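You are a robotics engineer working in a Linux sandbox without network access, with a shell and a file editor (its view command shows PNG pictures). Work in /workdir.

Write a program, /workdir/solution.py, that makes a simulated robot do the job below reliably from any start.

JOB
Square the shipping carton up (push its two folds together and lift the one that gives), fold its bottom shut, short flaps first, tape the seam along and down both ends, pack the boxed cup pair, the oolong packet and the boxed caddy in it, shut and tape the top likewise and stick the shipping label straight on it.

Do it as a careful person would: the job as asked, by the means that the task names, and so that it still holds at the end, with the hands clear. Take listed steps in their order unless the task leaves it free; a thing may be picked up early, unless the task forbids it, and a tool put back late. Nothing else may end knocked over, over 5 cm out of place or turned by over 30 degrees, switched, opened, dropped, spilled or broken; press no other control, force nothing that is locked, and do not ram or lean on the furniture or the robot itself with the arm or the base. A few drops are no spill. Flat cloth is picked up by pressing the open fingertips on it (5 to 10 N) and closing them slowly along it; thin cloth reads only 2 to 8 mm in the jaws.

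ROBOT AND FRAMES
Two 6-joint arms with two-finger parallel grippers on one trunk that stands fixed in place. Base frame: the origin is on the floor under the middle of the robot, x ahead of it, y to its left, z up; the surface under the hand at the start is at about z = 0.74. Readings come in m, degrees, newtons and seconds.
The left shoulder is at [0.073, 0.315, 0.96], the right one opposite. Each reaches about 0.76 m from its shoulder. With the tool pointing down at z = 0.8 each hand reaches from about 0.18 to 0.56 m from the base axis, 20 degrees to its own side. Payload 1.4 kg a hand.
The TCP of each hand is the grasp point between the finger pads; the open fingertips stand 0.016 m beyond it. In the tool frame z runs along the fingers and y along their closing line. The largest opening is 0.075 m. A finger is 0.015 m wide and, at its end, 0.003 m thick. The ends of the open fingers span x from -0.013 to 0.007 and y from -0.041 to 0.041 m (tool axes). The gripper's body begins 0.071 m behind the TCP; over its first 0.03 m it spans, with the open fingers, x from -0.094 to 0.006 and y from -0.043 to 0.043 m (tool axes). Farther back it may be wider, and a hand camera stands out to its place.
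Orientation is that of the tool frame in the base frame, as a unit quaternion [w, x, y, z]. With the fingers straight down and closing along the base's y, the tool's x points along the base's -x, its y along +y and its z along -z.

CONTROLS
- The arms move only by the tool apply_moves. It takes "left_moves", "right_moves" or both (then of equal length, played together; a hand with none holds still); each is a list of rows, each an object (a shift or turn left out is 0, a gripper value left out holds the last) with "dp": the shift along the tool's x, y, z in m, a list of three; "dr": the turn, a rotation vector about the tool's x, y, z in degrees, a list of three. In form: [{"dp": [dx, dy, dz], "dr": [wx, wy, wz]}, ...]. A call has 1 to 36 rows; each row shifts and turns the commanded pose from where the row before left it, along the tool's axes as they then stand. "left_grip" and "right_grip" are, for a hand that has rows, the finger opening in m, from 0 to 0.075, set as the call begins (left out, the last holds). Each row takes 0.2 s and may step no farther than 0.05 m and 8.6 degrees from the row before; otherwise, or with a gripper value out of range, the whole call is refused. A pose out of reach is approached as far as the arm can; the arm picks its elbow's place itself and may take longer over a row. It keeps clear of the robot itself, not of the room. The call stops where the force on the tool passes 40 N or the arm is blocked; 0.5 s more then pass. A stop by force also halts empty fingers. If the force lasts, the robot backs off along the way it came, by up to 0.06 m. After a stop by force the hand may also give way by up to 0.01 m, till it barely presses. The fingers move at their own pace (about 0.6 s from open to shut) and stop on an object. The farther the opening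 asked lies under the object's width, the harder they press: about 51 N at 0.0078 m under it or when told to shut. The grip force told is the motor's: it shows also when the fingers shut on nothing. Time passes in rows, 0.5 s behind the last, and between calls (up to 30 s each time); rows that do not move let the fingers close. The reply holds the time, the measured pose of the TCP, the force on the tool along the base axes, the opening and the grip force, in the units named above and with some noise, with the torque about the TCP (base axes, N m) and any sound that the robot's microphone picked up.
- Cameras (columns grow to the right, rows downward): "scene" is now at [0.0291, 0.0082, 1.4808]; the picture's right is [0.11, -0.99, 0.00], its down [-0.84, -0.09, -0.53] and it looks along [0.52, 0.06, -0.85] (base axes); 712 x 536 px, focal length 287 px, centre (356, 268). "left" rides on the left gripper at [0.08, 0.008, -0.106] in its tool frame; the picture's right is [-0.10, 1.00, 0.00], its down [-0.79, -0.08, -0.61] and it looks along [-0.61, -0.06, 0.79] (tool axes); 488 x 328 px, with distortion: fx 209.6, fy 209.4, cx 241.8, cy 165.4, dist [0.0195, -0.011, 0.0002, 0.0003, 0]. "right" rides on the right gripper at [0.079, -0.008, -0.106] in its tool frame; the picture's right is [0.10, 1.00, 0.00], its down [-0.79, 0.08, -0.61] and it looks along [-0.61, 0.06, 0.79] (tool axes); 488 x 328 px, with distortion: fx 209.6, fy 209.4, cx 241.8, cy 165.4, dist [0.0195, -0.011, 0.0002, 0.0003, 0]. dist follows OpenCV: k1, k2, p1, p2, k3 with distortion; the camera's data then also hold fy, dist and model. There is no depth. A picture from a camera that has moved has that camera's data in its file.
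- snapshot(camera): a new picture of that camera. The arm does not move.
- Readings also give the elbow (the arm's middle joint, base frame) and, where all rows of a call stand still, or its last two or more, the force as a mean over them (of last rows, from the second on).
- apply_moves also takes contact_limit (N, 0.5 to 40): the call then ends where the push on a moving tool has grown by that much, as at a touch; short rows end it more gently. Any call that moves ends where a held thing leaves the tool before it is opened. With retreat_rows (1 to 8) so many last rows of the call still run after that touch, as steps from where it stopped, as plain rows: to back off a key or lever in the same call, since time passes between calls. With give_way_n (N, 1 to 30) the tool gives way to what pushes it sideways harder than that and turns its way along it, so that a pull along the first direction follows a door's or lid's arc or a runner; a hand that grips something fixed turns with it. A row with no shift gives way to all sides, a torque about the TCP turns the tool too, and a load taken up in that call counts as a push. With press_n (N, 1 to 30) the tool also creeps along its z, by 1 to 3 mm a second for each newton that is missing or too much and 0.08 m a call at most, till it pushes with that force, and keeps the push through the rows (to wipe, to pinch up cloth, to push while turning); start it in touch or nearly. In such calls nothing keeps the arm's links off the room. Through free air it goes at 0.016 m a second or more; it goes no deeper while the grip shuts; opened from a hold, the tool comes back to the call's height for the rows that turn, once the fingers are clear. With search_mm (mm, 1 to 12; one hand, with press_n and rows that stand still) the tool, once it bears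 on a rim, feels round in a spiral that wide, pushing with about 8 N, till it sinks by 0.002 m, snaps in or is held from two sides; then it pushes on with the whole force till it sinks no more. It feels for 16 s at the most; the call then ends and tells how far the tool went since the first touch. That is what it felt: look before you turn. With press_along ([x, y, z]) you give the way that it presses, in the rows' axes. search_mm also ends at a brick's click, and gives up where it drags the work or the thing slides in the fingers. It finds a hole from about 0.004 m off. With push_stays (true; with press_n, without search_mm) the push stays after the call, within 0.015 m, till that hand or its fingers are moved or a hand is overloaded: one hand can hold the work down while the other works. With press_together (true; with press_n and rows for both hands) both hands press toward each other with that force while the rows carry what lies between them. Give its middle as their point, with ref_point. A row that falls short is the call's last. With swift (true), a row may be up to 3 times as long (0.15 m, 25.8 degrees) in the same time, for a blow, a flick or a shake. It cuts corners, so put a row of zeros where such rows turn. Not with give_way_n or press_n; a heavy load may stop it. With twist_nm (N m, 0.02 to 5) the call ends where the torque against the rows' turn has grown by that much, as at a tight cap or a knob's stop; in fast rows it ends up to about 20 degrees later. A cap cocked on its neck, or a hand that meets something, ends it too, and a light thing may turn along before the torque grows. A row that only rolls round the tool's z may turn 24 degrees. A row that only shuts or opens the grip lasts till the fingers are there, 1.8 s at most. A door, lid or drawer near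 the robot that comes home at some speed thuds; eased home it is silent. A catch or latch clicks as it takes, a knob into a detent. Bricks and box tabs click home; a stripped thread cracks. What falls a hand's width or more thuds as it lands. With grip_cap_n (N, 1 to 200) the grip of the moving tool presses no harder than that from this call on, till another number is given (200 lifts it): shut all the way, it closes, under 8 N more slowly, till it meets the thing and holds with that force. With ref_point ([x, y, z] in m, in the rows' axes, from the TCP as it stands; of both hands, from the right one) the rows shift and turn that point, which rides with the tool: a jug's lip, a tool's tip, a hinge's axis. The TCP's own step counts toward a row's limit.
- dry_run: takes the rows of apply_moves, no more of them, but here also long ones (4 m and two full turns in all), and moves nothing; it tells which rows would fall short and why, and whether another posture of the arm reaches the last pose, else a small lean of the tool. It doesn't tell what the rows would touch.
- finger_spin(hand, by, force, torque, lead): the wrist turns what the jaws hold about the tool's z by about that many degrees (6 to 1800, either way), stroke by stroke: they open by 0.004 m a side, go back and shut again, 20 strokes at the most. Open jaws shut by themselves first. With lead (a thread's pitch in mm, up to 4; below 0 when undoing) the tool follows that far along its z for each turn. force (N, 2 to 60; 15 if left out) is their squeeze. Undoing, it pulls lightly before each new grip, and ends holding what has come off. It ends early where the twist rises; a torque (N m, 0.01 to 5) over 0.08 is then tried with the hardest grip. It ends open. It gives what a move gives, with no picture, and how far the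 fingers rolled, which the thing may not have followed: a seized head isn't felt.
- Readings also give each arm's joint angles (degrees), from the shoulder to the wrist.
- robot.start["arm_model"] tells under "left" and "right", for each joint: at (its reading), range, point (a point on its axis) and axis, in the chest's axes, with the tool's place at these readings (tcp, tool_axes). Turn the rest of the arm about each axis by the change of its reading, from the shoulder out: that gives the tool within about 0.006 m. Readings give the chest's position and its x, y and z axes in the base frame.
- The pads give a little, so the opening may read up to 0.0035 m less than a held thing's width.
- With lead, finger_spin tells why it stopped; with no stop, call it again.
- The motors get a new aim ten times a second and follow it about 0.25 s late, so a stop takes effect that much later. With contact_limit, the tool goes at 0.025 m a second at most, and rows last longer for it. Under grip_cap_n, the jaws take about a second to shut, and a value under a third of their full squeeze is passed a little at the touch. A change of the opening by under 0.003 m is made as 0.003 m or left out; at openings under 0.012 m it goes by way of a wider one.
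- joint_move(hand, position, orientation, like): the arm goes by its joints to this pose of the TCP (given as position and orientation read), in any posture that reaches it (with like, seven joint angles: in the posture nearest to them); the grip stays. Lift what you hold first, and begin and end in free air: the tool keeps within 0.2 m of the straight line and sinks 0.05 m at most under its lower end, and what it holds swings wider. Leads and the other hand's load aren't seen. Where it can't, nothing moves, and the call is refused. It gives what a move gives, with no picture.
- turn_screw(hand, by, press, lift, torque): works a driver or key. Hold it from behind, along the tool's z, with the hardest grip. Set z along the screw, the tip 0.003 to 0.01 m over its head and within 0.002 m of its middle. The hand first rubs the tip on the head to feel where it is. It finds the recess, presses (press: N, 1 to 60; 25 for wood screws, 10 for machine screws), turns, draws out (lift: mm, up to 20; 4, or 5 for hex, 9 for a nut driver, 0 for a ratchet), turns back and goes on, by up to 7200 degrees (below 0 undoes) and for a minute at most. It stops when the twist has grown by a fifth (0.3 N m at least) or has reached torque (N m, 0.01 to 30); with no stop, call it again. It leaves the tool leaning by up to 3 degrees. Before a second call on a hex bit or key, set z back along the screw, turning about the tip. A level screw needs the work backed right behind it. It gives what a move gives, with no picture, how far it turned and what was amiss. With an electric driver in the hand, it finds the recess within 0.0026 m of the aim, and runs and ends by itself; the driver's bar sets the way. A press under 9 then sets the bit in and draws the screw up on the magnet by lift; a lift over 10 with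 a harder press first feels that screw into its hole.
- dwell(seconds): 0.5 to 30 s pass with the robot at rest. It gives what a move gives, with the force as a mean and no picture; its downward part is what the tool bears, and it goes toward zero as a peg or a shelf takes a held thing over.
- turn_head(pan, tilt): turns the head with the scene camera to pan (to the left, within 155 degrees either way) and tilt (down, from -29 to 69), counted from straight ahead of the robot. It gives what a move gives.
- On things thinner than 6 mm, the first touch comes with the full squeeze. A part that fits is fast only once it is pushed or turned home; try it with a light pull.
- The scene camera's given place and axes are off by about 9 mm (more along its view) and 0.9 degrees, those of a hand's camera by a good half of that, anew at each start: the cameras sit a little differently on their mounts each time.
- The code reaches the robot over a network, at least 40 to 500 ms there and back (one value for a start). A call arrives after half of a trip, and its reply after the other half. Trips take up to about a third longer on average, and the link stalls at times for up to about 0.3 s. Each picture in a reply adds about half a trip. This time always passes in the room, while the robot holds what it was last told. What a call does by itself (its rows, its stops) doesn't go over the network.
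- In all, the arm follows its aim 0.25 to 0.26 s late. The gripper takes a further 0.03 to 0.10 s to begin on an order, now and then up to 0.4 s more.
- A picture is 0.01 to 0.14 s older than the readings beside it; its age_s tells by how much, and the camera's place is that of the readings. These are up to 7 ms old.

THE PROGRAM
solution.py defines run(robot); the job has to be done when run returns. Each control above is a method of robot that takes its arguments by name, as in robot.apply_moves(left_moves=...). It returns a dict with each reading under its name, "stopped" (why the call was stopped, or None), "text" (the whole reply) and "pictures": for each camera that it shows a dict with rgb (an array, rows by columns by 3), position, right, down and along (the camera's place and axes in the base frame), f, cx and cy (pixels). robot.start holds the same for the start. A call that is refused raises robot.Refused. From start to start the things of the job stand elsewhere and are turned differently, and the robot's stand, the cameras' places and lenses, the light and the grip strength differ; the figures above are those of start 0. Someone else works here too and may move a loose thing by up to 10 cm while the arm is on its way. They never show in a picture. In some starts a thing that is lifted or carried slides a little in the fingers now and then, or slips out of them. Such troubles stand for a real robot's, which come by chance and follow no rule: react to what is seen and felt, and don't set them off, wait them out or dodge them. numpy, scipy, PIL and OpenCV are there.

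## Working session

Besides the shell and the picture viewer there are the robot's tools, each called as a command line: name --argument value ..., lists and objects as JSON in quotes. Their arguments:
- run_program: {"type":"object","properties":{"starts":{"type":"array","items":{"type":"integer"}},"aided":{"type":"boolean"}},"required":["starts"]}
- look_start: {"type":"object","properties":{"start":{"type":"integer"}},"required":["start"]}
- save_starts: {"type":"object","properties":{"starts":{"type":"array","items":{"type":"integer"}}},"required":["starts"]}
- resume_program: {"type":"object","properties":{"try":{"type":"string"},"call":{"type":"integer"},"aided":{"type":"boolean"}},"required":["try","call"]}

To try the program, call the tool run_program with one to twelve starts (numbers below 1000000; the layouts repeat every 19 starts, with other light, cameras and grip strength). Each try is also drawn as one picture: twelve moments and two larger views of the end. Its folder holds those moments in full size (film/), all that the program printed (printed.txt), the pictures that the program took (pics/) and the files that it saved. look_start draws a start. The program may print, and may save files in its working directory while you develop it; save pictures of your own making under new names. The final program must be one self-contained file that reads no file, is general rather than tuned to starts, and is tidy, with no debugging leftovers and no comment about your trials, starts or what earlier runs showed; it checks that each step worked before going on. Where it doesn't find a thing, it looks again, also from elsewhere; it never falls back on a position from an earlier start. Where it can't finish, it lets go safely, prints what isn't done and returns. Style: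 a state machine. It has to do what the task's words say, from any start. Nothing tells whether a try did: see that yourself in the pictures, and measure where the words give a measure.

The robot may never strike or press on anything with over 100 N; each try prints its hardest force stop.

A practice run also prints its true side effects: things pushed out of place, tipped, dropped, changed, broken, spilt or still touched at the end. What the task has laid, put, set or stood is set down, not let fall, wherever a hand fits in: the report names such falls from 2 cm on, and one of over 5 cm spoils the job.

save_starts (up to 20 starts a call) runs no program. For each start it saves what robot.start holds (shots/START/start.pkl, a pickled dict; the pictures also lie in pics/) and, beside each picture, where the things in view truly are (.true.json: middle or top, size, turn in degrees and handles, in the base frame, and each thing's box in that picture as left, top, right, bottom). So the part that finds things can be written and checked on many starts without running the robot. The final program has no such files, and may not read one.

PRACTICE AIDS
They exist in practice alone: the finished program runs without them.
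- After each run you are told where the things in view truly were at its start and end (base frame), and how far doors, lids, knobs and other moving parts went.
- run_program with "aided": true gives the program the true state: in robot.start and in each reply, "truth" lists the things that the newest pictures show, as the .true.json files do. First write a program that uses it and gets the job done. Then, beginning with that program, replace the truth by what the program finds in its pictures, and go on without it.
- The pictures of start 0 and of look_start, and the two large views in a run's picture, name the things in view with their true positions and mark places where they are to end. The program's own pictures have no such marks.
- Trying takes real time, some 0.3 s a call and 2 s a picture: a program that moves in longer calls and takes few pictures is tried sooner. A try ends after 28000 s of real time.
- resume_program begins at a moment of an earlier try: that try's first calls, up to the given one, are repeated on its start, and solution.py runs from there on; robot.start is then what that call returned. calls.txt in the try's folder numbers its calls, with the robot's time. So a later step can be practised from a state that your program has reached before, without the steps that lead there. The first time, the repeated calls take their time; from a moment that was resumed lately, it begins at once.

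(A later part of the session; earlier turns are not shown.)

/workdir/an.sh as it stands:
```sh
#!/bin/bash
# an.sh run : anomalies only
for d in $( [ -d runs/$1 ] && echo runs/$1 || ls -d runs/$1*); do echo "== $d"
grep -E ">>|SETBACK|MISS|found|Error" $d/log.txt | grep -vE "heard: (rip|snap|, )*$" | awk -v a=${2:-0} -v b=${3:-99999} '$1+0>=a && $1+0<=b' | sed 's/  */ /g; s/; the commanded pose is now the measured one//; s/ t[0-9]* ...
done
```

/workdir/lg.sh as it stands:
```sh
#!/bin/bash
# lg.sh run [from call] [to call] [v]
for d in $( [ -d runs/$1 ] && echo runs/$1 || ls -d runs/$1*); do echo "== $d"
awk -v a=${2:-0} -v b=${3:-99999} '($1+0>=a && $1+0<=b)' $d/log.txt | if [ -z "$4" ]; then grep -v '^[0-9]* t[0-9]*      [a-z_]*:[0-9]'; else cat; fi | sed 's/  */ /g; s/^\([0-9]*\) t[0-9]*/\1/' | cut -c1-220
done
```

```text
truly, at the start (base frame, m): shipping carton middle [0.422, 0.078, 0.742], turned -93.0 degrees; boxed cup pair middle [0.329, 0.247, 0.759], turned 157.0 degrees; shipping carton inside top [0.38, 0.08, 0.813], turned -93.0 degrees; oolong packet middle [0.51, 0.299, 0.757], turned -54.0 degrees; boxed caddy middle [0.57, 0.409, 0.76], turned 164.0 degrees; shipping label middle [0.629, -0.316, 0.815], turned -88.0 degrees; shipping carton back bottom flap middle [0.331, -0.058, 0.751], turned to 0.0 degrees (shut 90.0, open 0.0); shipping carton back wall middle [0.415, -0.062, 0.751], turned to 178.0 degrees (shut 90.0, open 0.0); shipping carton front bottom flap middle [0.338, 0.082, 0.742], turned to 0.0 degrees (shut 90.0, open 0.0); shipping carton left bottom flap middle [0.343, 0.112, 0.748], turned to 0.0 degrees (shut 90.0, open 0.0); shipping carton left wall middle [0.423, 0.108, 0.748], turned to 2.0 degrees (shut 90.0, open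 0.0); shipping carton back top flap middle [0.499, -0.066, 0.751], turned to 0.0 degrees (shut 90.0, open 0.0); shipping carton front top flap middle [0.505, 0.074, 0.742], turned to 0.0 degrees (shut 90.0, open 0.0); shipping carton left top flap middle [0.503, 0.104, 0.748], turned to 0.0 degrees (shut 90.0, open 0.0); red tape gun middle [0.426, -0.278, 0.769], turned 4.0 degrees; millstone lid middle [0.345, 0.51, 0.752], turned 90.0 degrees
truly, at the end (base frame, m): shipping carton middle [0.468, -0.008, 0.79], turned -32.0 degrees; oolong packet middle [0.392, -0.045, 0.802], turned -33.0 degrees; boxed caddy middle [0.481, -0.101, 0.767], turned -32.0 degrees; shipping label middle [0.629, -0.316, 0.815], turned -88.0 degrees; tasting cup middle [0.24, -0.5, 0.754], turned 90.0 degrees; tasting cup middle [0.32, -0.5, 0.754], turned 90.0 degrees; tasting cup middle [0.24, -0.58, 0.754], turned 90.0 degrees; millstone lid middle [0.345, 0.51, 0.752], turned 90.0 degrees; tasting cup middle [0.32, -0.58, 0.754], turned 90.0 degrees; tasting cup middle [0.4, -0.5, 0.754], turned 90.0 degrees; infuser basket middle [0.335, 0.6, 0.758], turned 90.0 degrees; tasting cup middle [0.4, -0.58, 0.754], turned 90.0 degrees; shipping carton back top flap middle [0.406, -0.105, 0.86], turned to 51.8 degrees (shut 90.0, open 0.0); millstone bowl middle [0.475, 0.524, 0.771], turned -30.0 degrees; shipping carton back wall middle [0.391, -0.129, 0.79], turned to 90.0 degrees (shut 90.0, open 0.0); little teapot middle [0.489, -0.544, 0.765], turned -82.0 degrees
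truly, parts that move: shipping carton back bottom flap turns from 90 (shut) to 0 (open) degrees: 0 at the start, -1 to 90.4 on the way, 90 at the end; shipping carton back wall turns from 90 (shut) to 0 (open) degrees: 178 at the start, 45 to 178 on the way, 90 at the end; shipping carton front bottom flap turns from 90 (shut) to 0 (open) degrees: 0 at the start, 0 to 90.3 on the way, 90 at the end; shipping carton left bottom flap turns from 90 (shut) to 0 (open) degrees: 0 at the start, 0 to 106.2 on the way, 89.6 at the end; shipping carton left wall turns from 90 (shut) to 0 (open) degrees: 2 at the start, 2 to 135 on the way, 90 at the end; shipping carton back top flap turns from 90 (shut) to 0 (open) degrees: 0 at the start, 0 to 90.3 on the way, 51.8 at the end; shipping carton front top flap turns from 90 (shut) to 0 (open) degrees: 0 at the start, -7.2 to 90.3 on the way, 51.5 at the end; shipping carton left top flap turns from 90 (shut) to 0 (open) degrees: 0 at the start, 0 to 101.3 on the way, 86.9 at the end
squaring the carton: the oolong packet is not in the hand
taping the bottom: what the right hand held has slipped out
packing: what the left hand held has slipped out
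taping the top: what the right hand held has slipped out
taping the top: there is no room to take the tape gun
taping the top: there is no room to take the tape gun
taping the top: there is no room to take the tape gun
taping the top: there is no room to take the tape gun

start 96: the program ran to its end; ended at 1497 s after 897 calls; force stops 0; side effects: mb lid was pushed out of place; picture: runs/099_start96/film.png
truly, at the start (base frame, m): shipping carton middle [0.427, -0.006, 0.742], turned -76.0 degrees; boxed cup pair middle [0.467, 0.31, 0.759], turned 175.0 degrees; shipping carton inside top [0.386, -0.016, 0.813], turned -76.0 degrees; oolong packet middle [0.515, 0.208, 0.757], turned 43.0 degrees; boxed caddy middle [0.577, 0.317, 0.76], turned 152.0 degrees; shipping carton back bottom flap middle [0.379, -0.162, 0.751], turned to 0.0 degrees (shut 90.0, open 0.0); shipping carton front bottom flap middle [0.346, -0.026, 0.742], turned to 0.0 degrees (shut 90.0, open 0.0); shipping carton left bottom flap middle [0.342, 0.004, 0.748], turned to 0.0 degrees (shut 90.0, open 0.0); shipping carton back wall middle [0.461, -0.142, 0.751], turned to 178.0 degrees (shut 90.0, open 0.0); shipping carton left wall middle [0.42, 0.023, 0.748], turned to 2.0 degrees (shut 90.0, open 0.0); infuser basket middle [0.385, 0.55, 0.758], turned 90.0 degrees; millstone lid middle [0.395, 0.46, 0.752], turned 90.0 degrees; shipping carton back top flap middle [0.542, -0.122, 0.751], turned to 0.0 degrees (shut 90.0, open 0.0); crank handle middle [0.385, 0.629, 0.77], turned 90.0 degrees; shipping carton front top flap middle [0.508, 0.014, 0.742], turned to 0.0 degrees (shut 90.0, open 0.0); shipping carton left top flap middle [0.497, 0.042,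 0.748], turned to 0.0 degrees (shut 90.0, open 0.0)
truly, at the end (base frame, m): shipping carton middle [0.5, -0.094, 0.79], turned -86.0 degrees; shipping label middle [0.39, -0.098, 0.84], turned 4.0 degrees; tasting cup middle [0.29, -0.55, 0.754], turned 90.0 degrees; tasting cup middle [0.37, -0.55, 0.754], turned 90.0 degrees; infuser basket middle [0.385, 0.55, 0.758], turned 90.0 degrees; tasting cup middle [0.29, -0.63, 0.754], turned 90.0 degrees; shipping carton right top flap middle [0.433, -0.165, 0.834], turned to 89.8 degrees (shut 90.0, open 0.0); shipping carton right wall middle [0.436, -0.201, 0.79], turned to 90.0 degrees (shut 90.0, open 0.0); tasting cup middle [0.37, -0.63, 0.754], turned 90.0 degrees; tasting cup middle [0.45, -0.55, 0.754], turned 90.0 degrees; crank handle middle [0.385, 0.629, 0.77], turned 90.0 degrees; red tape gun middle [0.487, -0.34, 0.769], turned 1.0 degrees; shipping carton back top flap middle [0.392, -0.102, 0.838], turned to 90.0 degrees (shut 90.0, open 0.0); shipping carton back wall middle [0.357, -0.105, 0.79], turned to 90.0 degrees (shut 90.0, open 0.0); millstone lid middle [0.51, 0.393, 0.752], turned 91.0 degrees; millstone bowl middle [0.525, 0.474, 0.771], turned -30.0 degrees
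truly, parts that move: shipping carton back bottom flap turns from 90 (shut) to 0 (open) degrees: 0 at the start, 0 to 90.3 on the way, 90 at the end; shipping carton front bottom flap turns from 90 (shut) to 0 (open) degrees: 0 at the start, 0 to 90.3 on the way, 90 at the end; shipping carton left bottom flap turns from 90 (shut) to 0 (open) degrees: 0 at the start, 0 to 106.4 on the way, 89.7 at the end; shipping carton back wall turns from 90 (shut) to 0 (open) degrees: 178 at the start, 45 to 178 on the way, 90 at the end; shipping carton left wall turns from 90 (shut) to 0 (open) degrees: 2 at the start, 2 to 135 on the way, 90 at the end; shipping carton back top flap turns from 90 (shut) to 0 (open) degrees: 0 at the start, 0 to 90.3 on the way, 90 at the end; shipping carton front top flap turns from 90 (shut) to 0 (open) degrees: 0 at the start, -5 to 90.3 on the way, 90.1 at the end; shipping carton left top flap turns from 90 (shut) to 0 (open) degrees: 0 at the start, 0 to 101.3 on the way, 89.8 at the end
squaring the carton: what the right hand held has slipped out
the carton is packed, taped and labelled

start 97: the program ran to its end; ended at 1727 s after 861 calls; force stops 0; side effects: none; picture: runs/099_start97/film.png
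truly, at the start (base frame, m): shipping carton middle [0.451, 0.109, 0.742], turned -90.0 degrees; boxed cup pair middle [0.312, 0.384, 0.759], turned -35.0 degrees; shipping carton inside top [0.408, 0.109, 0.813], turned -90.0 degrees; oolong packet middle [0.453, 0.318, 0.757], turned 132.0 degrees; boxed caddy middle [0.554, 0.417, 0.76], turned -129.0 degrees; shipping label middle [0.628, -0.335, 0.815], turned -90.0 degrees; infuser basket middle [0.335, 0.6, 0.758], turned 90.0 degrees; crank handle middle [0.335, 0.679, 0.77], turned 90.0 degrees; shipping carton back bottom flap middle [0.366, -0.03, 0.751], turned to 0.0 degrees (shut 90.0, open 0.0); millstone lid middle [0.345, 0.51, 0.752], turned 90.0 degrees; shipping carton front bottom flap middle [0.367, 0.109, 0.742], turned to 0.0 degrees (shut 90.0, open 0.0); parts holder middle [0.335, 0.725, 0.757], turned -90.0 degrees; shipping carton left bottom flap middle [0.371, 0.14, 0.748], turned to 0.0 degrees (shut 90.0, open 0.0); shipping carton back wall middle [0.45, -0.031, 0.751], turned to 178.0 degrees (shut 90.0, open 0.0); millstone bowl middle [0.475, 0.524, 0.771], turned -30.0 degrees; shipping carton left wall middle [0.451, 0.139, 0.748], turned to 2.0 degrees (shut 90.0, open 0.0)
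truly, at the end (base frame, m): shipping carton middle [0.531, -0.058, 0.79], turned -86.0 degrees; shipping label middle [0.42, -0.066, 0.84], turned 6.0 degrees; tasting cup middle [0.24, -0.5, 0.754], turned 90.0 degrees; tasting cup middle [0.32, -0.5, 0.754], turned 90.0 degrees; millstone lid middle [0.345, 0.51, 0.752], turned 90.0 degrees; tasting cup middle [0.24, -0.58, 0.754], turned 90.0 degrees; tasting cup middle [0.32, -0.58, 0.754], turned 90.0 degrees; tasting cup middle [0.4, -0.5, 0.754], turned 90.0 degrees; infuser basket middle [0.335, 0.6, 0.758], turned 90.0 degrees; red tape gun middle [0.421, -0.291, 0.769], turned -1.0 degrees; tasting cup middle [0.4, -0.58, 0.754], turned 90.0 degrees; millstone bowl middle [0.475, 0.524, 0.771], turned -30.0 degrees; little teapot middle [0.489, -0.544, 0.765], turned -82.0 degrees; shipping carton right wall middle [0.467, -0.165, 0.79], turned to 90.0 degrees (shut 90.0, open 0.0); shipping carton right top flap middle [0.464, -0.129, 0.834], turned to 89.8 degrees (shut 90.0, open 0.0); parts holder middle [0.335, 0.725, 0.757], turned -90.0 degrees
truly, parts that move: shipping carton back bottom flap turns from 90 (shut) to 0 (open) degrees: 0 at the start, 0 to 90.3 on the way, 90 at the end; shipping carton front bottom flap turns from 90 (shut) to 0 (open) degrees: 0 at the start, 0 to 90.3 on the way, 90 at the end; shipping carton left bottom flap turns from 90 (shut) to 0 (open) degrees: 0 at the start, 0 to 105.6 on the way, 89.7 at the end; shipping carton back wall turns from 90 (shut) to 0 (open) degrees: 178 at the start, 45 to 178 on the way, 90 at the end; shipping carton left wall turns from 90 (shut) to 0 (open) degrees: 2 at the start, 2 to 135 on the way, 90 at the end; shipping carton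 left top flap turns from 90 (shut) to 0 (open) degrees: 0 at the start, 0 to 101.4 on the way, 89.8 at the end; shipping carton front top flap turns from 90 (shut) to 0 (open) degrees: 0 at the start, -6.2 to 90.3 on the way, 90.1 at the end; shipping carton back top flap turns from 90 (shut) to 0 (open) degrees: 0 at the start, 0 to 90.4 on the way, 90.1 at the end
packing: the boxed cup pair is not where it was
the carton is packed, taped and labelled

start 98: the program ran to its end; ended at 1593 s after 913 calls; force stops 0; side effects: none; picture: runs/099_start98/film.png
truly, at the start (base frame, m): shipping carton middle [0.331, 0.196, 0.742], turned -63.0 degrees; boxed cup pair middle [0.276, 0.435, 0.759], turned -117.0 degrees; shipping carton inside top [0.294, 0.177, 0.813], turned -63.0 degrees; oolong packet middle [0.476, 0.343, 0.757], turned 88.0 degrees; boxed caddy middle [0.454, 0.524, 0.76], turned -99.0 degrees; shipping label middle [0.583, -0.2, 0.815], turned -94.0 degrees; shipping carton back bottom flap middle [0.319, 0.033, 0.751], turned to 0.0 degrees (shut 90.0, open 0.0); shipping carton front bottom flap middle [0.256, 0.158, 0.742], turned to 0.0 degrees (shut 90.0, open 0.0); shipping carton left bottom flap middle [0.246, 0.187, 0.748], turned to 0.0 degrees (shut 90.0, open 0.0); shipping carton back wall middle [0.394, 0.071, 0.751], turned to 178.0 degrees (shut 90.0, open 0.0); shipping carton left wall middle [0.318, 0.223, 0.748], turned to 2.0 degrees (shut 90.0, open 0.0); shipping carton back top flap middle [0.469, 0.108, 0.751], turned to 0.0 degrees (shut 90.0, open 0.0); shipping carton left top flap middle [0.389, 0.258, 0.748], turned to 0.0 degrees (shut 90.0, open 0.0); shipping carton front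 top flap middle [0.406, 0.233, 0.742], turned to 0.0 degrees (shut 90.0, open 0.0); red tape gun middle [0.379, -0.154, 0.769], turned -2.0 degrees; carton leaflet middle [0.617, 0.152, 0.886], turned -89.0 degrees
truly, at the end (base frame, m): shipping carton middle [0.466, 0.059, 0.79], turned -85.0 degrees; shipping label middle [0.353, 0.048, 0.84], turned 7.0 degrees; tasting cup middle [0.19, -0.4, 0.754], turned 90.0 degrees; tasting cup middle [0.19, -0.48, 0.754], turned 90.0 degrees; tasting cup middle [0.27, -0.4, 0.754], turned 90.0 degrees; tasting cup middle [0.27, -0.48, 0.754], turned 90.0 degrees; tasting cup middle [0.35, -0.4, 0.754], turned 90.0 degrees; tasting cup middle [0.35, -0.48, 0.754], turned 90.0 degrees; millstone lid middle [0.295, 0.61, 0.752], turned 90.0 degrees; little teapot middle [0.439, -0.444, 0.765], turned -82.0 degrees; shipping carton left wall middle [0.385, 0.154, 0.79], turned to 89.9 degrees (shut 90.0, open 0.0); shipping carton left top flap middle [0.389, 0.118, 0.834], turned to 89.8 degrees (shut 90.0, open 0.0); millstone bowl middle [0.425, 0.624, 0.771], turned -30.0 degrees; infuser basket middle [0.285, 0.7, 0.758], turned 90.0 degrees; little teapot lid middle [0.445, -0.56, 0.754], turned 90.0 degrees; lined presentation box middle [0.28, -0.7, 0.759], turned -90.0 degrees
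truly, parts that move: shipping carton back bottom flap turns from 90 (shut) to 0 (open) degrees: 0 at the start, 0 to 90.3 on the way, 90 at the end; shipping carton front bottom flap turns from 90 (shut) to 0 (open) degrees: 0 at the start, 0 to 90.3 on the way, 90 at the end; shipping carton left bottom flap turns from 90 (shut) to 0 (open) degrees: 0 at the start, 0 to 105.6 on the way, 89.7 at the end; shipping carton back wall turns from 90 (shut) to 0 (open) degrees: 178 at the start, 45 to 178 on the way, 90.1 at the end; shipping carton left wall turns from 90 (shut) to 0 (open) degrees: 2 at the start, 2 to 135 on the way, 89.9 at the end; shipping carton back top flap turns from 90 (shut) to 0 (open) degrees: 0 at the start, 0 to 90.4 on the way, 90.2 at the end; shipping carton left top flap turns from 90 (shut) to 0 (open) degrees: 0 at the start, 0 to 101.3 on the way, 89.8 at the end; shipping carton front top flap turns from 90 (shut) to 0 (open) degrees: 0 at the start, -4.2 to 90.3 on the way, 90.2 at the end
squaring the carton: what the left hand held has slipped out
packing: what the left hand held has slipped out
the carton is packed, taped and labelled

start 99: the program ran to its end; ended at 1575 s after 872 calls; force stops 0; side effects: none; picture: runs/099_start99/film.png
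truly, at the start (base frame, m): shipping carton middle [0.476, 0.105, 0.742], turned -76.0 degrees; boxed cup pair middle [0.46, 0.397, 0.759], turned -154.0 degrees; shipping carton inside top [0.435, 0.095, 0.813], turned -76.0 degrees; oolong packet middle [0.589, 0.274, 0.757], turned 7.0 degrees; boxed caddy middle [0.68, 0.384, 0.76], turned 14.0 degrees; shipping label middle [0.734, -0.338, 0.815], turned -90.0 degrees; shipping carton back bottom flap middle [0.428, -0.05, 0.751], turned to 0.0 degrees (shut 90.0, open 0.0); shipping carton front bottom flap middle [0.395, 0.085, 0.742], turned to 0.0 degrees (shut 90.0, open 0.0); shipping carton left bottom flap middle [0.391, 0.115, 0.748], turned to 0.0 degrees (shut 90.0, open 0.0); infuser basket middle [0.435, 0.6, 0.758], turned 90.0 degrees; millstone lid middle [0.445, 0.51, 0.752], turned 90.0 degrees; shipping carton back wall middle [0.51, -0.03, 0.751], turned to 178.0 degrees (shut 90.0, open 0.0); crank handle middle [0.435, 0.679, 0.77], turned 90.0 degrees; shipping carton left wall middle [0.469, 0.135, 0.748], turned to 2.0 degrees (shut 90.0, open 0.0); parts holder middle [0.435, 0.725, 0.757], turned -90.0 degrees; shipping carton back top flap middle [0.591, -0.01, 0.751], turned to 0.0 degrees (shut 90.0, open 0.0)
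truly, at the end (base frame, m): shipping carton middle [0.561, -0.015, 0.79], turned -85.0 degrees; shipping label middle [0.454, -0.022, 0.84], turned 5.0 degrees; tasting cup middle [0.34, -0.5, 0.754], turned 90.0 degrees; tasting cup middle [0.34, -0.58, 0.754], turned 90.0 degrees; tasting cup middle [0.42, -0.5, 0.754], turned 90.0 degrees; millstone lid middle [0.445, 0.51, 0.752], turned 90.0 degrees; tasting cup middle [0.42, -0.58, 0.754], turned 90.0 degrees; infuser basket middle [0.435, 0.6, 0.758], turned 90.0 degrees; tasting cup middle [0.5, -0.5, 0.754], turned 90.0 degrees; tasting cup middle [0.5, -0.58, 0.754], turned 90.0 degrees; millstone bowl middle [0.575, 0.524, 0.771], turned -30.0 degrees; red tape gun middle [0.529, -0.247, 0.769], turned -1.0 degrees
truly, parts that move: shipping carton back bottom flap turns from 90 (shut) to 0 (open) degrees: 0 at the start, -1.5 to 90.3 on the way, 90 at the end; shipping carton front bottom flap turns from 90 (shut) to 0 (open) degrees: 0 at the start, -1.3 to 90.3 on the way, 90 at the end; shipping carton left bottom flap turns from 90 (shut) to 0 (open) degrees: 0 at the start, 0 to 105.8 on the way, 89.7 at the end; shipping carton back wall turns from 90 (shut) to 0 (open) degrees: 178 at the start, 45 to 178 on the way, 90 at the end; shipping carton left wall turns from 90 (shut) to 0 (open) degrees: 2 at the start, 2 to 135 on the way, 90 at the end; shipping carton back top flap turns from 90 (shut) to 0 (open) degrees: 0 at the start, 0 to 90.3 on the way, 90.1 at the end; shipping carton left top flap turns from 90 (shut) to 0 (open) degrees: 0 at the start, 0 to 101.3 on the way, 89.8 at the end; shipping carton front top flap turns from 90 (shut) to 0 (open) degrees: 0 at the start, -4.6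 to 90.3 on the way, 90.1 at the end
squaring the carton: the carton is not square
the carton is packed, taped and labelled

start 100: the program ran to its end; ended at 1418 s after 810 calls; force stops 0; side effects: none; picture: runs/099_start100/film.png
truly, at the start (base frame, m): boxed cup pair middle [0.399, 0.315, 0.759], turned -71.0 degrees; shipping carton inside top [0.443, 0.125, 0.813], turned -90.0 degrees; oolong packet middle [0.572, 0.315, 0.757], turned -108.0 degrees; boxed caddy middle [0.662, 0.374, 0.76], turned 99.0 degrees; shipping label middle [0.678, -0.285, 0.815], turned -90.0 degrees; shipping carton back bottom flap middle [0.401, -0.015, 0.751], turned to 0.0 degrees (shut 90.0, open 0.0); shipping carton back wall middle [0.485, -0.015, 0.751], turned to 178.0 degrees (shut 90.0, open 0.0); shipping carton front bottom flap middle [0.401, 0.125, 0.742], turned to 0.0 degrees (shut 90.0, open 0.0); shipping carton left bottom flap middle [0.405, 0.155, 0.748], turned to 0.0 degrees (shut 90.0, open 0.0); shipping carton left wall middle [0.485, 0.155, 0.748], turned to 2.0 degrees (shut 90.0, open 0.0); red tape gun middle [0.479, -0.239, 0.769], turned 0.0 degrees; shipping carton back top flap middle [0.569, -0.015, 0.751], turned to 0.0 degrees (shut 90.0, open 0.0); millstone lid middle [0.395, 0.56, 0.752], turned 90.0 degrees; shipping carton left top flap middle [0.565, 0.155, 0.748], turned to 0.0 degrees (shut 90.0, open 0.0); shipping carton front top flap middle [0.569, 0.125, 0.742], turned to 0.0 degrees (shut 90.0, open 0.0); millstone bowl middle [0.525, 0.574, 0.771], turned -30.0 degrees
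truly, at the end (base frame, m): shipping carton middle [0.518, -0.012, 0.79], turned -85.0 degrees; shipping label middle [0.413, -0.022, 0.84], turned 6.0 degrees; tasting cup middle [0.29, -0.45, 0.754], turned 90.0 degrees; tasting cup middle [0.29, -0.53, 0.754], turned 90.0 degrees; tasting cup middle [0.37, -0.45, 0.754], turned 90.0 degrees; tasting cup middle [0.37, -0.53, 0.754], turned 90.0 degrees; tasting cup middle [0.45, -0.45, 0.754], turned 90.0 degrees; millstone lid middle [0.395, 0.56, 0.752], turned 90.0 degrees; tasting cup middle [0.45, -0.53, 0.754], turned 90.0 degrees; infuser basket middle [0.385, 0.65, 0.758], turned 90.0 degrees; red tape gun middle [0.48, -0.24, 0.769], turned -1.0 degrees; little teapot middle [0.539, -0.493, 0.765], turned -82.0 degrees; shipping carton right wall middle [0.455, -0.12, 0.79], turned to 90.0 degrees (shut 90.0, open 0.0); millstone bowl middle [0.525, 0.574, 0.771], turned -30.0 degrees; shipping carton right top flap middle [0.452, -0.084, 0.834], turned to 89.8 degrees (shut 90.0, open 0.0); shipping carton left wall middle [0.437, 0.083, 0.79], turned to 90.0 degrees (shut 90.0, open 0.0)
truly, parts that move: shipping carton back bottom flap turns from 90 (shut) to 0 (open) degrees: 0 at the start, 0 to 90.3 on the way, 90 at the end; shipping carton back wall turns from 90 (shut) to 0 (open) degrees: 178 at the start, 45 to 178 on the way, 90 at the end; shipping carton front bottom flap turns from 90 (shut) to 0 (open) degrees: 0 at the start, 0 to 90.3 on the way, 90 at the end; shipping carton left bottom flap turns from 90 (shut) to 0 (open) degrees: 0 at the start, 0 to 105.5 on the way, 89.7 at the end; shipping carton left wall turns from 90 (shut) to 0 (open) degrees: 2 at the start, 2 to 135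 on the way, 90 at the end; shipping carton back top flap turns from 90 (shut) to 0 (open) degrees: 0 at the start, -0.3 to 90.3 on the way, 90.2 at the end; shipping carton left top flap turns from 90 (shut) to 0 (open) degrees: 0 at the start, 0 to 101.3 on the way, 89.8 at the end; shipping carton front top flap turns from 90 (shut) to 0 (open) degrees: 0 at the start, -7.5 to 90.3 on the way, 90.1 at the end
packing: there is no room to take the boxed caddy
the carton is packed, taped and labelled
```

```bash
cd /workdir; N=16 ./an.sh 099_start89; N=16 ./an.sh 099_start95;  N=16 ./an.sh 099_start96; N=8 ./an.sh 099_start99
```

```text
== runs/099_start89
297 >> fold_flaps/fold_bottom stopped in row 4 (left hand): the held thing left the tool
674 >> fold_flaps/fold_top stopped in row 4 (right hand): the held thing left the tool
801 >> put/tape_seam stopped in row 5 (right hand): the force on the tool passed its limit at 44 N
805 MISS put/tape_seam m0.14 n147 moved [0 0 0] tape gun at [392 -472 769] -50 | err [-45 32 -39] [-53 40 -84] yaw -0 tilt 34
811 MISS check_tape/tape_seam m0.04 n377 moved [0 0 0] carton at [372 -152 790] 44 [89 90 85 88 87 90 90 87 89] | err [-9 86 0] yaw -32.2 true [90 ? 90 ? ? 87 87 56 53] t
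811 SETBACK tape_top the flaps are not shut
820 found carton at [389 -219 790] 76 [89 90 85 88 87 88 88 52 52] | err [-2 2 0] yaw -0.3 true [90 ? ? ? ? 87 ? 56 ?] tilt 90
821 found tape gun at [413 -442 769] -66 | err [-5 59 -47] [-28 67 -102] yaw 12 tilt 42
821 SETBACK tape_top there is no room to take the tape gun
829 found carton at [389 -220 790] 77 [90 90 85 88 87 45 46 45 -0] | err [-2 2 0] yaw 0.5 true [90 ? ? ? ? 87 ? 56 ?] tilt 90
829 SETBACK tape_top there is no room to take the tape gun
837 found carton at [389 -220 790] 77 [90 90 85 88 87 88 88 52 52] | err [-2 1 0] yaw 0.3 true [90 ? ? ? ? 87 ? 56 ?] tilt 90
837 MISS look_round/prepare m0.43 n21 moved [0 0 0] tape gun at [413 -442 769] -66 | err [-5 59 -47] [-28 67 -102] yaw 12 tilt 42
846 SETBACK tape_top the tape gun is nowhere to be seen
854 found carton at [389 -220 790] 77 [90 90 85 88 87 88 88 52 52] | err [-2 1 0] yaw 0.3 true [90 ? ? ? ? 87 ? 56 ?] tilt 90
854 MISS look_round/tidy m0.43 n21 moved [0 0 0] tape gun at [413 -442 769] -66 | err [-5 59 -47] [-28 67 -102] yaw 12 tilt 42
== runs/099_start95
150 SETBACK square the oolong packet is not in the hand
158 found oolong packet at [343 311 757] 91 | err [-1 0 0] yaw -0 tilt 0
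280 >> fold_flaps/fold_bottom stopped in row 4 (left hand): the held thing left the tool
353 >> tape_seam/tape_bottom stopped in row 1 (right hand): the held thing left the tool
353 SETBACK tape_bottom what the right hand held has slipped out
363 found tape gun at [433 -424 769] -48 | err [1 -1 0] [1 -1 0] yaw 0 tilt 0
599 >> pack_good/pack stopped in row 1 (left hand): the held thing left the tool
599 SETBACK pack what the left hand held has slipped out
613 found boxed cup pair at [421 431 759] 86 | err [0 0 0] yaw 0 tilt 0
828 >> tape_seam/tape_top stopped in row 20 (right hand): the held thing left the tool
828 SETBACK tape_top what the right hand held has slipped out
838 found tape gun at [483 -267 769] -107
838 SETBACK tape_top there is no room to take the tape gun
846 found carton at [429 -70 790] 57 [90 90 84 87 85 86 88 52 51] | err [-3 -0 0] yaw -0.4 true [90 ? ? ? ? ? ? 52 ?] tilt 90
846 SETBACK tape_top there is no room to take the tape gun
854 found carton at [429 -70 790] 57 [90 90 84 87 85 86 88 52 50] | err [-3 -0 0] yaw -0.4 true [90 ? ? ? ? ? ? 52 ?] tilt 90
== runs/099_start96
67 >> take/carry stopped in row 4 (right hand): the held thing left the tool
67 SETBACK square what the right hand held has slipped out
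77 found tape gun at [619 -388 769] 1 | err [1 -0 0] [1 -0 0] yaw 0 tilt 0
237 >> fold_flaps/fold_bottom stopped in row 4 (left hand): the held thing left the tool
523 MISS look_round/drag m0.15 n33 moved [0 0 0] oolong packet at [425 407 757] 162 | err [-27 -3 -12] yaw 11 tilt 16
524 found oolong packet at [459 415 757] 162 | err [6 6 -12] yaw 11 tilt 16
== runs/099_start99
173 SETBACK square the carton is not square
181 found carton at [430 152 813] 10 [81 1 0 -2 -1 1 -0 -3 0] | err [-4 -1 -0] yaw 0.1 true [81 -0 ? 0 ? 1 ? ? ?] tilt 0
249 >> fold_flaps/fold_bottom stopped in row 4 (left hand): the held thing left the tool
```

```bash
cd /workdir && ./lg.sh 099_start89 735 805 v | cut -c1-190 | sed 's/tape_seam/ts/g; s/\/tape_top//'
```

```text
== runs/099_start89
736 see approach:1855/take m0.83 n161 moved [0 2 0] tape gun at [392 -472 769] -50 | err [1 1 0] [-0 1 0] yaw 1 tilt 0
737 approach:1861/take r[294 -300 822] e[2 -1 4] [0 -1 0] F[1 0 -0] w50
738 approach:1862/take r[286 -302 814] e[-6 -2 -4] [-1 1 -0] F[-1 -1 -0] w50
739 take:1901/ts r[285 -302 759] e[-7 -2 -4] [-1 1 -0] F[-0 -0 2] w50
740 take:1903/ts r[298 -296 767] e[7 3 4] [1 -1 0] F[0 -0 -1] w50
741 take:1904/ts r[297 -297 767] e[5 3 4] [0 -1 1] F[-1 1 -0] w22
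742 take:1908/ts r[293 -299 796] e[1 1 3] [0 0 0] F[-1 -0 -6] w22
744 hold take:1909/ts m0.72 n117 w22 [-0 4 2] [0 -0 1] tape gun at [393 -469 800] -50 | err [-1 1 3] [-0 0 2] yaw 0 tilt 1
746 ts:2536 r[496 -277 1035] e[-1 -3 3] [0 -0 -1] F[0 -1 -2] w22
747 approach:1853/ts l[325 -102 921] e[-1 2 -0] [0 0 0] F[-2 3 -1] w70
749 see approach:1855/ts m0.83 n257 moved [-0 1 0] carton at [373 -151 790] 44 [89 90 85 88 87 80 78 51 49] | err [-1 1 0] yaw -0.2 true [90 ? ? 90 ? 87 87 52 51] tilt 90
750 approach:1861/ts l[324 -103 920] e[-2 -0 -1] [0 0 -0] F[1 -4 -0] w70
751 approach:1862/ts l[326 -104 922] e[-0 -1 1] [-0 -0 -0] F[-0 0 -1] w70
752 ts:2539 l[324 -101 877] e[-2 2 -1] [0 0 -0] F[1 -1 3] w70
753 ts:2539 l[323 -100 857] e[-3 2 -7] [1 1 -1] F[0 -1 9] w52
754 ts:2539 l[322 -98 852] e[-4 4 -0] [1 1 -0] F[-2 2 21] w41
756 see ts:2541 m1.00 n116 moved [-0 -1 0] carton at [372 -152 790] 44 [89 90 85 88 87 90 90 87 89] | err [-2 0 0] yaw 0.3 true [90 ? ? ? ? 90 90 90 90] tilt 90
759 hold ts:2542 m0.92 n170 w22 [1 -1 -2] [-0 0 1] tape gun at [479 -261 835] -136 | err [-0 1 1] [-3 1 2] yaw -0 tilt 90
760 ts:2546 l[323 -98 851] e[-3 4 -1] [1 1 -0] F[-2 2 21] w37 r[488 -272 986] e[-4 -1 -0] [2 1 1] F[0 0 -3] w22
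761 ts:2547 l[323 -98 851] e[-3 4 -1] [1 1 -0] F[-2 1 20] w37 r[489 -270 982] e[-2 -0 -4] [0 1 -0] F[-4 -0 -2] w22
762 ts:2548 l[323 -98 851] e[-3 4 -1] [1 1 -0] F[-2 3 21] w37 r[481 -259 989] e[2 -2 3] [-1 -1 -0] F[2 -2 -5] w22
763 ts:2548 l[323 -98 851] e[-3 4 -1] [1 1 -0] F[-2 4 21] w37 r[478 -257 986] e[-1 1 2] [-0 -0 -0] F[2 -4 -3] w22
764 ts:2548 l[323 -98 851] e[-3 4 -1] [1 1 -0] F[-2 4 21] w37 r[478 -257 1011] e[-0 2 0] [-0 -0 -0] F[4 -3 -6] w22
765 ts:2548 l[323 -98 851] e[-3 4 -1] [1 1 -0] F[-2 2 20] w37 r[476 -257 1034] e[-2 2 2] [-0 -0 -0] F[0 -1 -5] w22
766 ts:2548 l[323 -98 851] e[-3 4 -1] [1 1 -0] F[0 2 20] w37 r[472 -252 1045] e[-4 3 1] [0 0 0] F[-1 -0 -6] w22
767 ts:2548 l[323 -98 851] e[-3 4 -1] [1 1 -0] F[-2 3 20] w37 r[462 -241 1055] e[0 -1 5] [-0 -1 -1] F[2 -1 -4] w22
768 ts:2548 l[323 -98 851] e[-3 4 -1] [1 1 -0] F[-1 2 20] w37 r[459 -240 1046] e[-0 -2 -1] [-1 0 -1] F[2 -1 2] w22
769 ts:2548 l[323 -98 851] e[-3 4 -1] [1 1 -0] F[-2 2 20] w37 r[430 -209 1048] e[1 -5 -0] [-1 -1 -1] F[2 -0 2] w22
770 ts:2548 l[323 -98 851] e[-3 4 -1] [1 1 -0] F[-2 3 21] w37 r[395 -173 1049] e[-1 -5 -1] [-1 -0 -1] F[3 -1 3] w22
771 ts:2549 l[312 -84 876] e[-0 5 -1] [0 0 0] F[2 -1 -1] w36 r[393 -174 1049] e[-2 -5 -1] [-2 -0 -2] F[1 -2 4] w22
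772 ts:2550 l[413 -98 873] e[0 1 2] [-0 -0 0] F[-3 1 -0] w0 r[393 -174 1049] e[-2 -5 -1] [-2 -0 -2] F[1 -2 4] w22
773 ts:2552 l[412 -98 871] e[-1 1 -0] [0 0 0] F[-4 2 0] w0 r[393 -173 1049] e[-2 -5 -1] [-2 -0 -2] F[1 -2 5] w22
774 ts:2553 l[416 -101 853] e[3 -2 6] [-1 -1 -0] F[0 0 1] w0 r[393 -173 1050] e[-3 -5 -0] [-2 -0 -2] F[1 -2 4] w22
775 ts:2555 l[416 -102 852] e[3 -2 4] [-1 -1 -0] F[-0 1 9] w0 r[393 -173 1050] e[-3 -5 -0] [-2 -0 -2] F[2 -1 4] w22
776 ts:2555 l[415 -101 848] e[2 -2 1] [-1 -0 -0] F[-1 1 15] w0 r[393 -174 1049] e[-3 -5 -1] [-2 -0 -2] F[2 -0 4] w22
777 ts:2556 l[416 -101 849] e[3 -2 1] [-1 -1 -0] F[0 1 15] w0 r[337 -113 1048] e[-3 -3 -1] [-1 -0 -0] F[3 1 2] w22
778 ts:2556 l[415 -101 849] e[2 -2 1] [-1 -1 -0] F[-1 1 15] w0 r[294 -61 1037] e[1 -2 -2] [-2 -1 -1] F[1 -1 5] w22
779 ts:2556 l[415 -101 848] e[2 -2 0] [-1 -0 -0] F[-1 1 15] w0 r[245 -16 1014] e[0 -6 -7] [-4 -1 -1] F[2 -2 2] w22
780 ts:2556 l[415 -101 848] e[2 -2 1] [-1 -0 -0] F[-1 1 15] w0 r[230 2 1006] e[0 -8 -10] [-4 -1 -1] F[1 -3 1] w22
781 ts:2556 l[415 -101 849] e[2 -2 1] [-1 -0 -0] F[-0 1 16] w0 r[212 26 999] e[-4 -2 -11] [-1 1 0] F[-1 -2 -4] w22
782 ts:2556 l[415 -101 849] e[2 -2 1] [-1 -0 -0] F[-2 -0 16] w0 r[204 31 998] e[-3 -2 -4] [-0 0 -0] F[-0 -2 -3] w22
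783 ts:2558 l[415 -101 849] e[2 -2 1] [-1 -0 -0] F[-1 0 16] w0 r[197 38 985] e[-2 -0 4] [0 -1 -1] F[1 0 -2] w22
784 ts:2558 l[415 -102 849] e[2 -2 1] [-1 -0 -0] F[-1 0 15] w0 r[201 28 975] e[0 -3 5] [0 -1 -1] F[-3 2 -2] w22
785 ts:2558 l[415 -102 849] e[2 -2 1] [-1 -0 -0] F[-1 -1 16] w0 r[200 28 961] e[-0 -4 5] [1 -1 -1] F[-4 3 -2] w22
786 ts:2561 l[415 -102 849] e[2 -2 1] [-1 -0 -1] F[-1 -0 16] w0 r[201 28 936] e[0 -4 7] [0 -1 -1] F[-3 4 -2] w22
787 ts:2565 l[415 -102 849] e[2 -2 1] [-1 -0 -1] F[-0 0 16] w0 r[217 12 958] e[-1 -2 11] [1 -2 -1] F[-2 4 -5] w22
788 ts:2565 l[415 -102 849] e[2 -2 1] [-1 -0 -1] F[-1 0 16] w0 r[233 -0 980] e[-1 2 19] [2 -3 -0] F[-3 4 -3] w22
789 ts:2565 l[415 -102 849] e[2 -2 1] [-1 -0 -1] F[-1 -0 15] w0 r[251 -15 995] e[1 3 24] [3 -3 -1] F[-2 5 -2] w22
790 ts:2565 l[415 -102 849] e[2 -2 1] [-1 -1 -1] F[-1 1 16] w0 r[265 -28 1004] e[1 4 27] [4 -3 -0] F[-3 4 -2] w22
791 ts:2568 l[415 -102 849] e[2 -3 1] [-1 -1 -1] F[-0 -0 16] w0 r[236 -6 984] e[-2 1 3] [1 -1 0] F[1 -3 -4] w22
792 ts:2569 l[416 -98 889] e[3 2 -2] [0 0 0] F[0 -0 -1] w0
793 ts:2570 l[211 407 982] e[-2 -0 2] [0 -0 0] F[2 -0 1] w0
794 ts:2571 r[240 -12 1083] e[-2 -2 9] [2 -1 -0] F[-1 0 -6] w22
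796 put:1920/ts l[210 407 981] e[-4 -1 1] [-0 0 0] F[2 1 0] w0 r[350 -319 855] e[55 -20 58] [-7 -16 -4] F[-10 -3 28] w22
798 hold put:1921/ts m0.55 n109 w22 [-4 0 -9] [1 5 1] tape gun at [447 -496 884] -51 | err [-0 -2 -2] [-0 -4 -17] yaw 2 tilt 11
799 put:1923/ts r[342 -315 859] e[50 -20 46] [-6 -15 -4] F[4 -5 5] w22
800 put:1924/ts r[339 -316 856] e[48 -22 43] [-8 -14 -4] F[2 -9 19] w22
801 >> put:1925/ts stopped in row 5 (right hand): the force on the tool passed its limit at 44 N (the readings are from after the stop); the commanded pose is now the measured one
801 put:1925/ts r[347 -316 860] e[0 0 0] [0 0 0] F[1 -1 3] w22
802 put:1927/ts r[348 -314 863] e[2 2 2] [0 -0 0] F[-0 -2 7] w52
803 put:1928/ts r[323 -306 860] e[32 -11 25] [-4 -8 -2] F[1 -4 6] w52
805 MISS put:1931/ts m0.14 n147 moved [0 0 0] tape gun at [392 -472 769] -50 | err [-45 32 -39] [-53 40 -84] yaw -0 tilt 34
```

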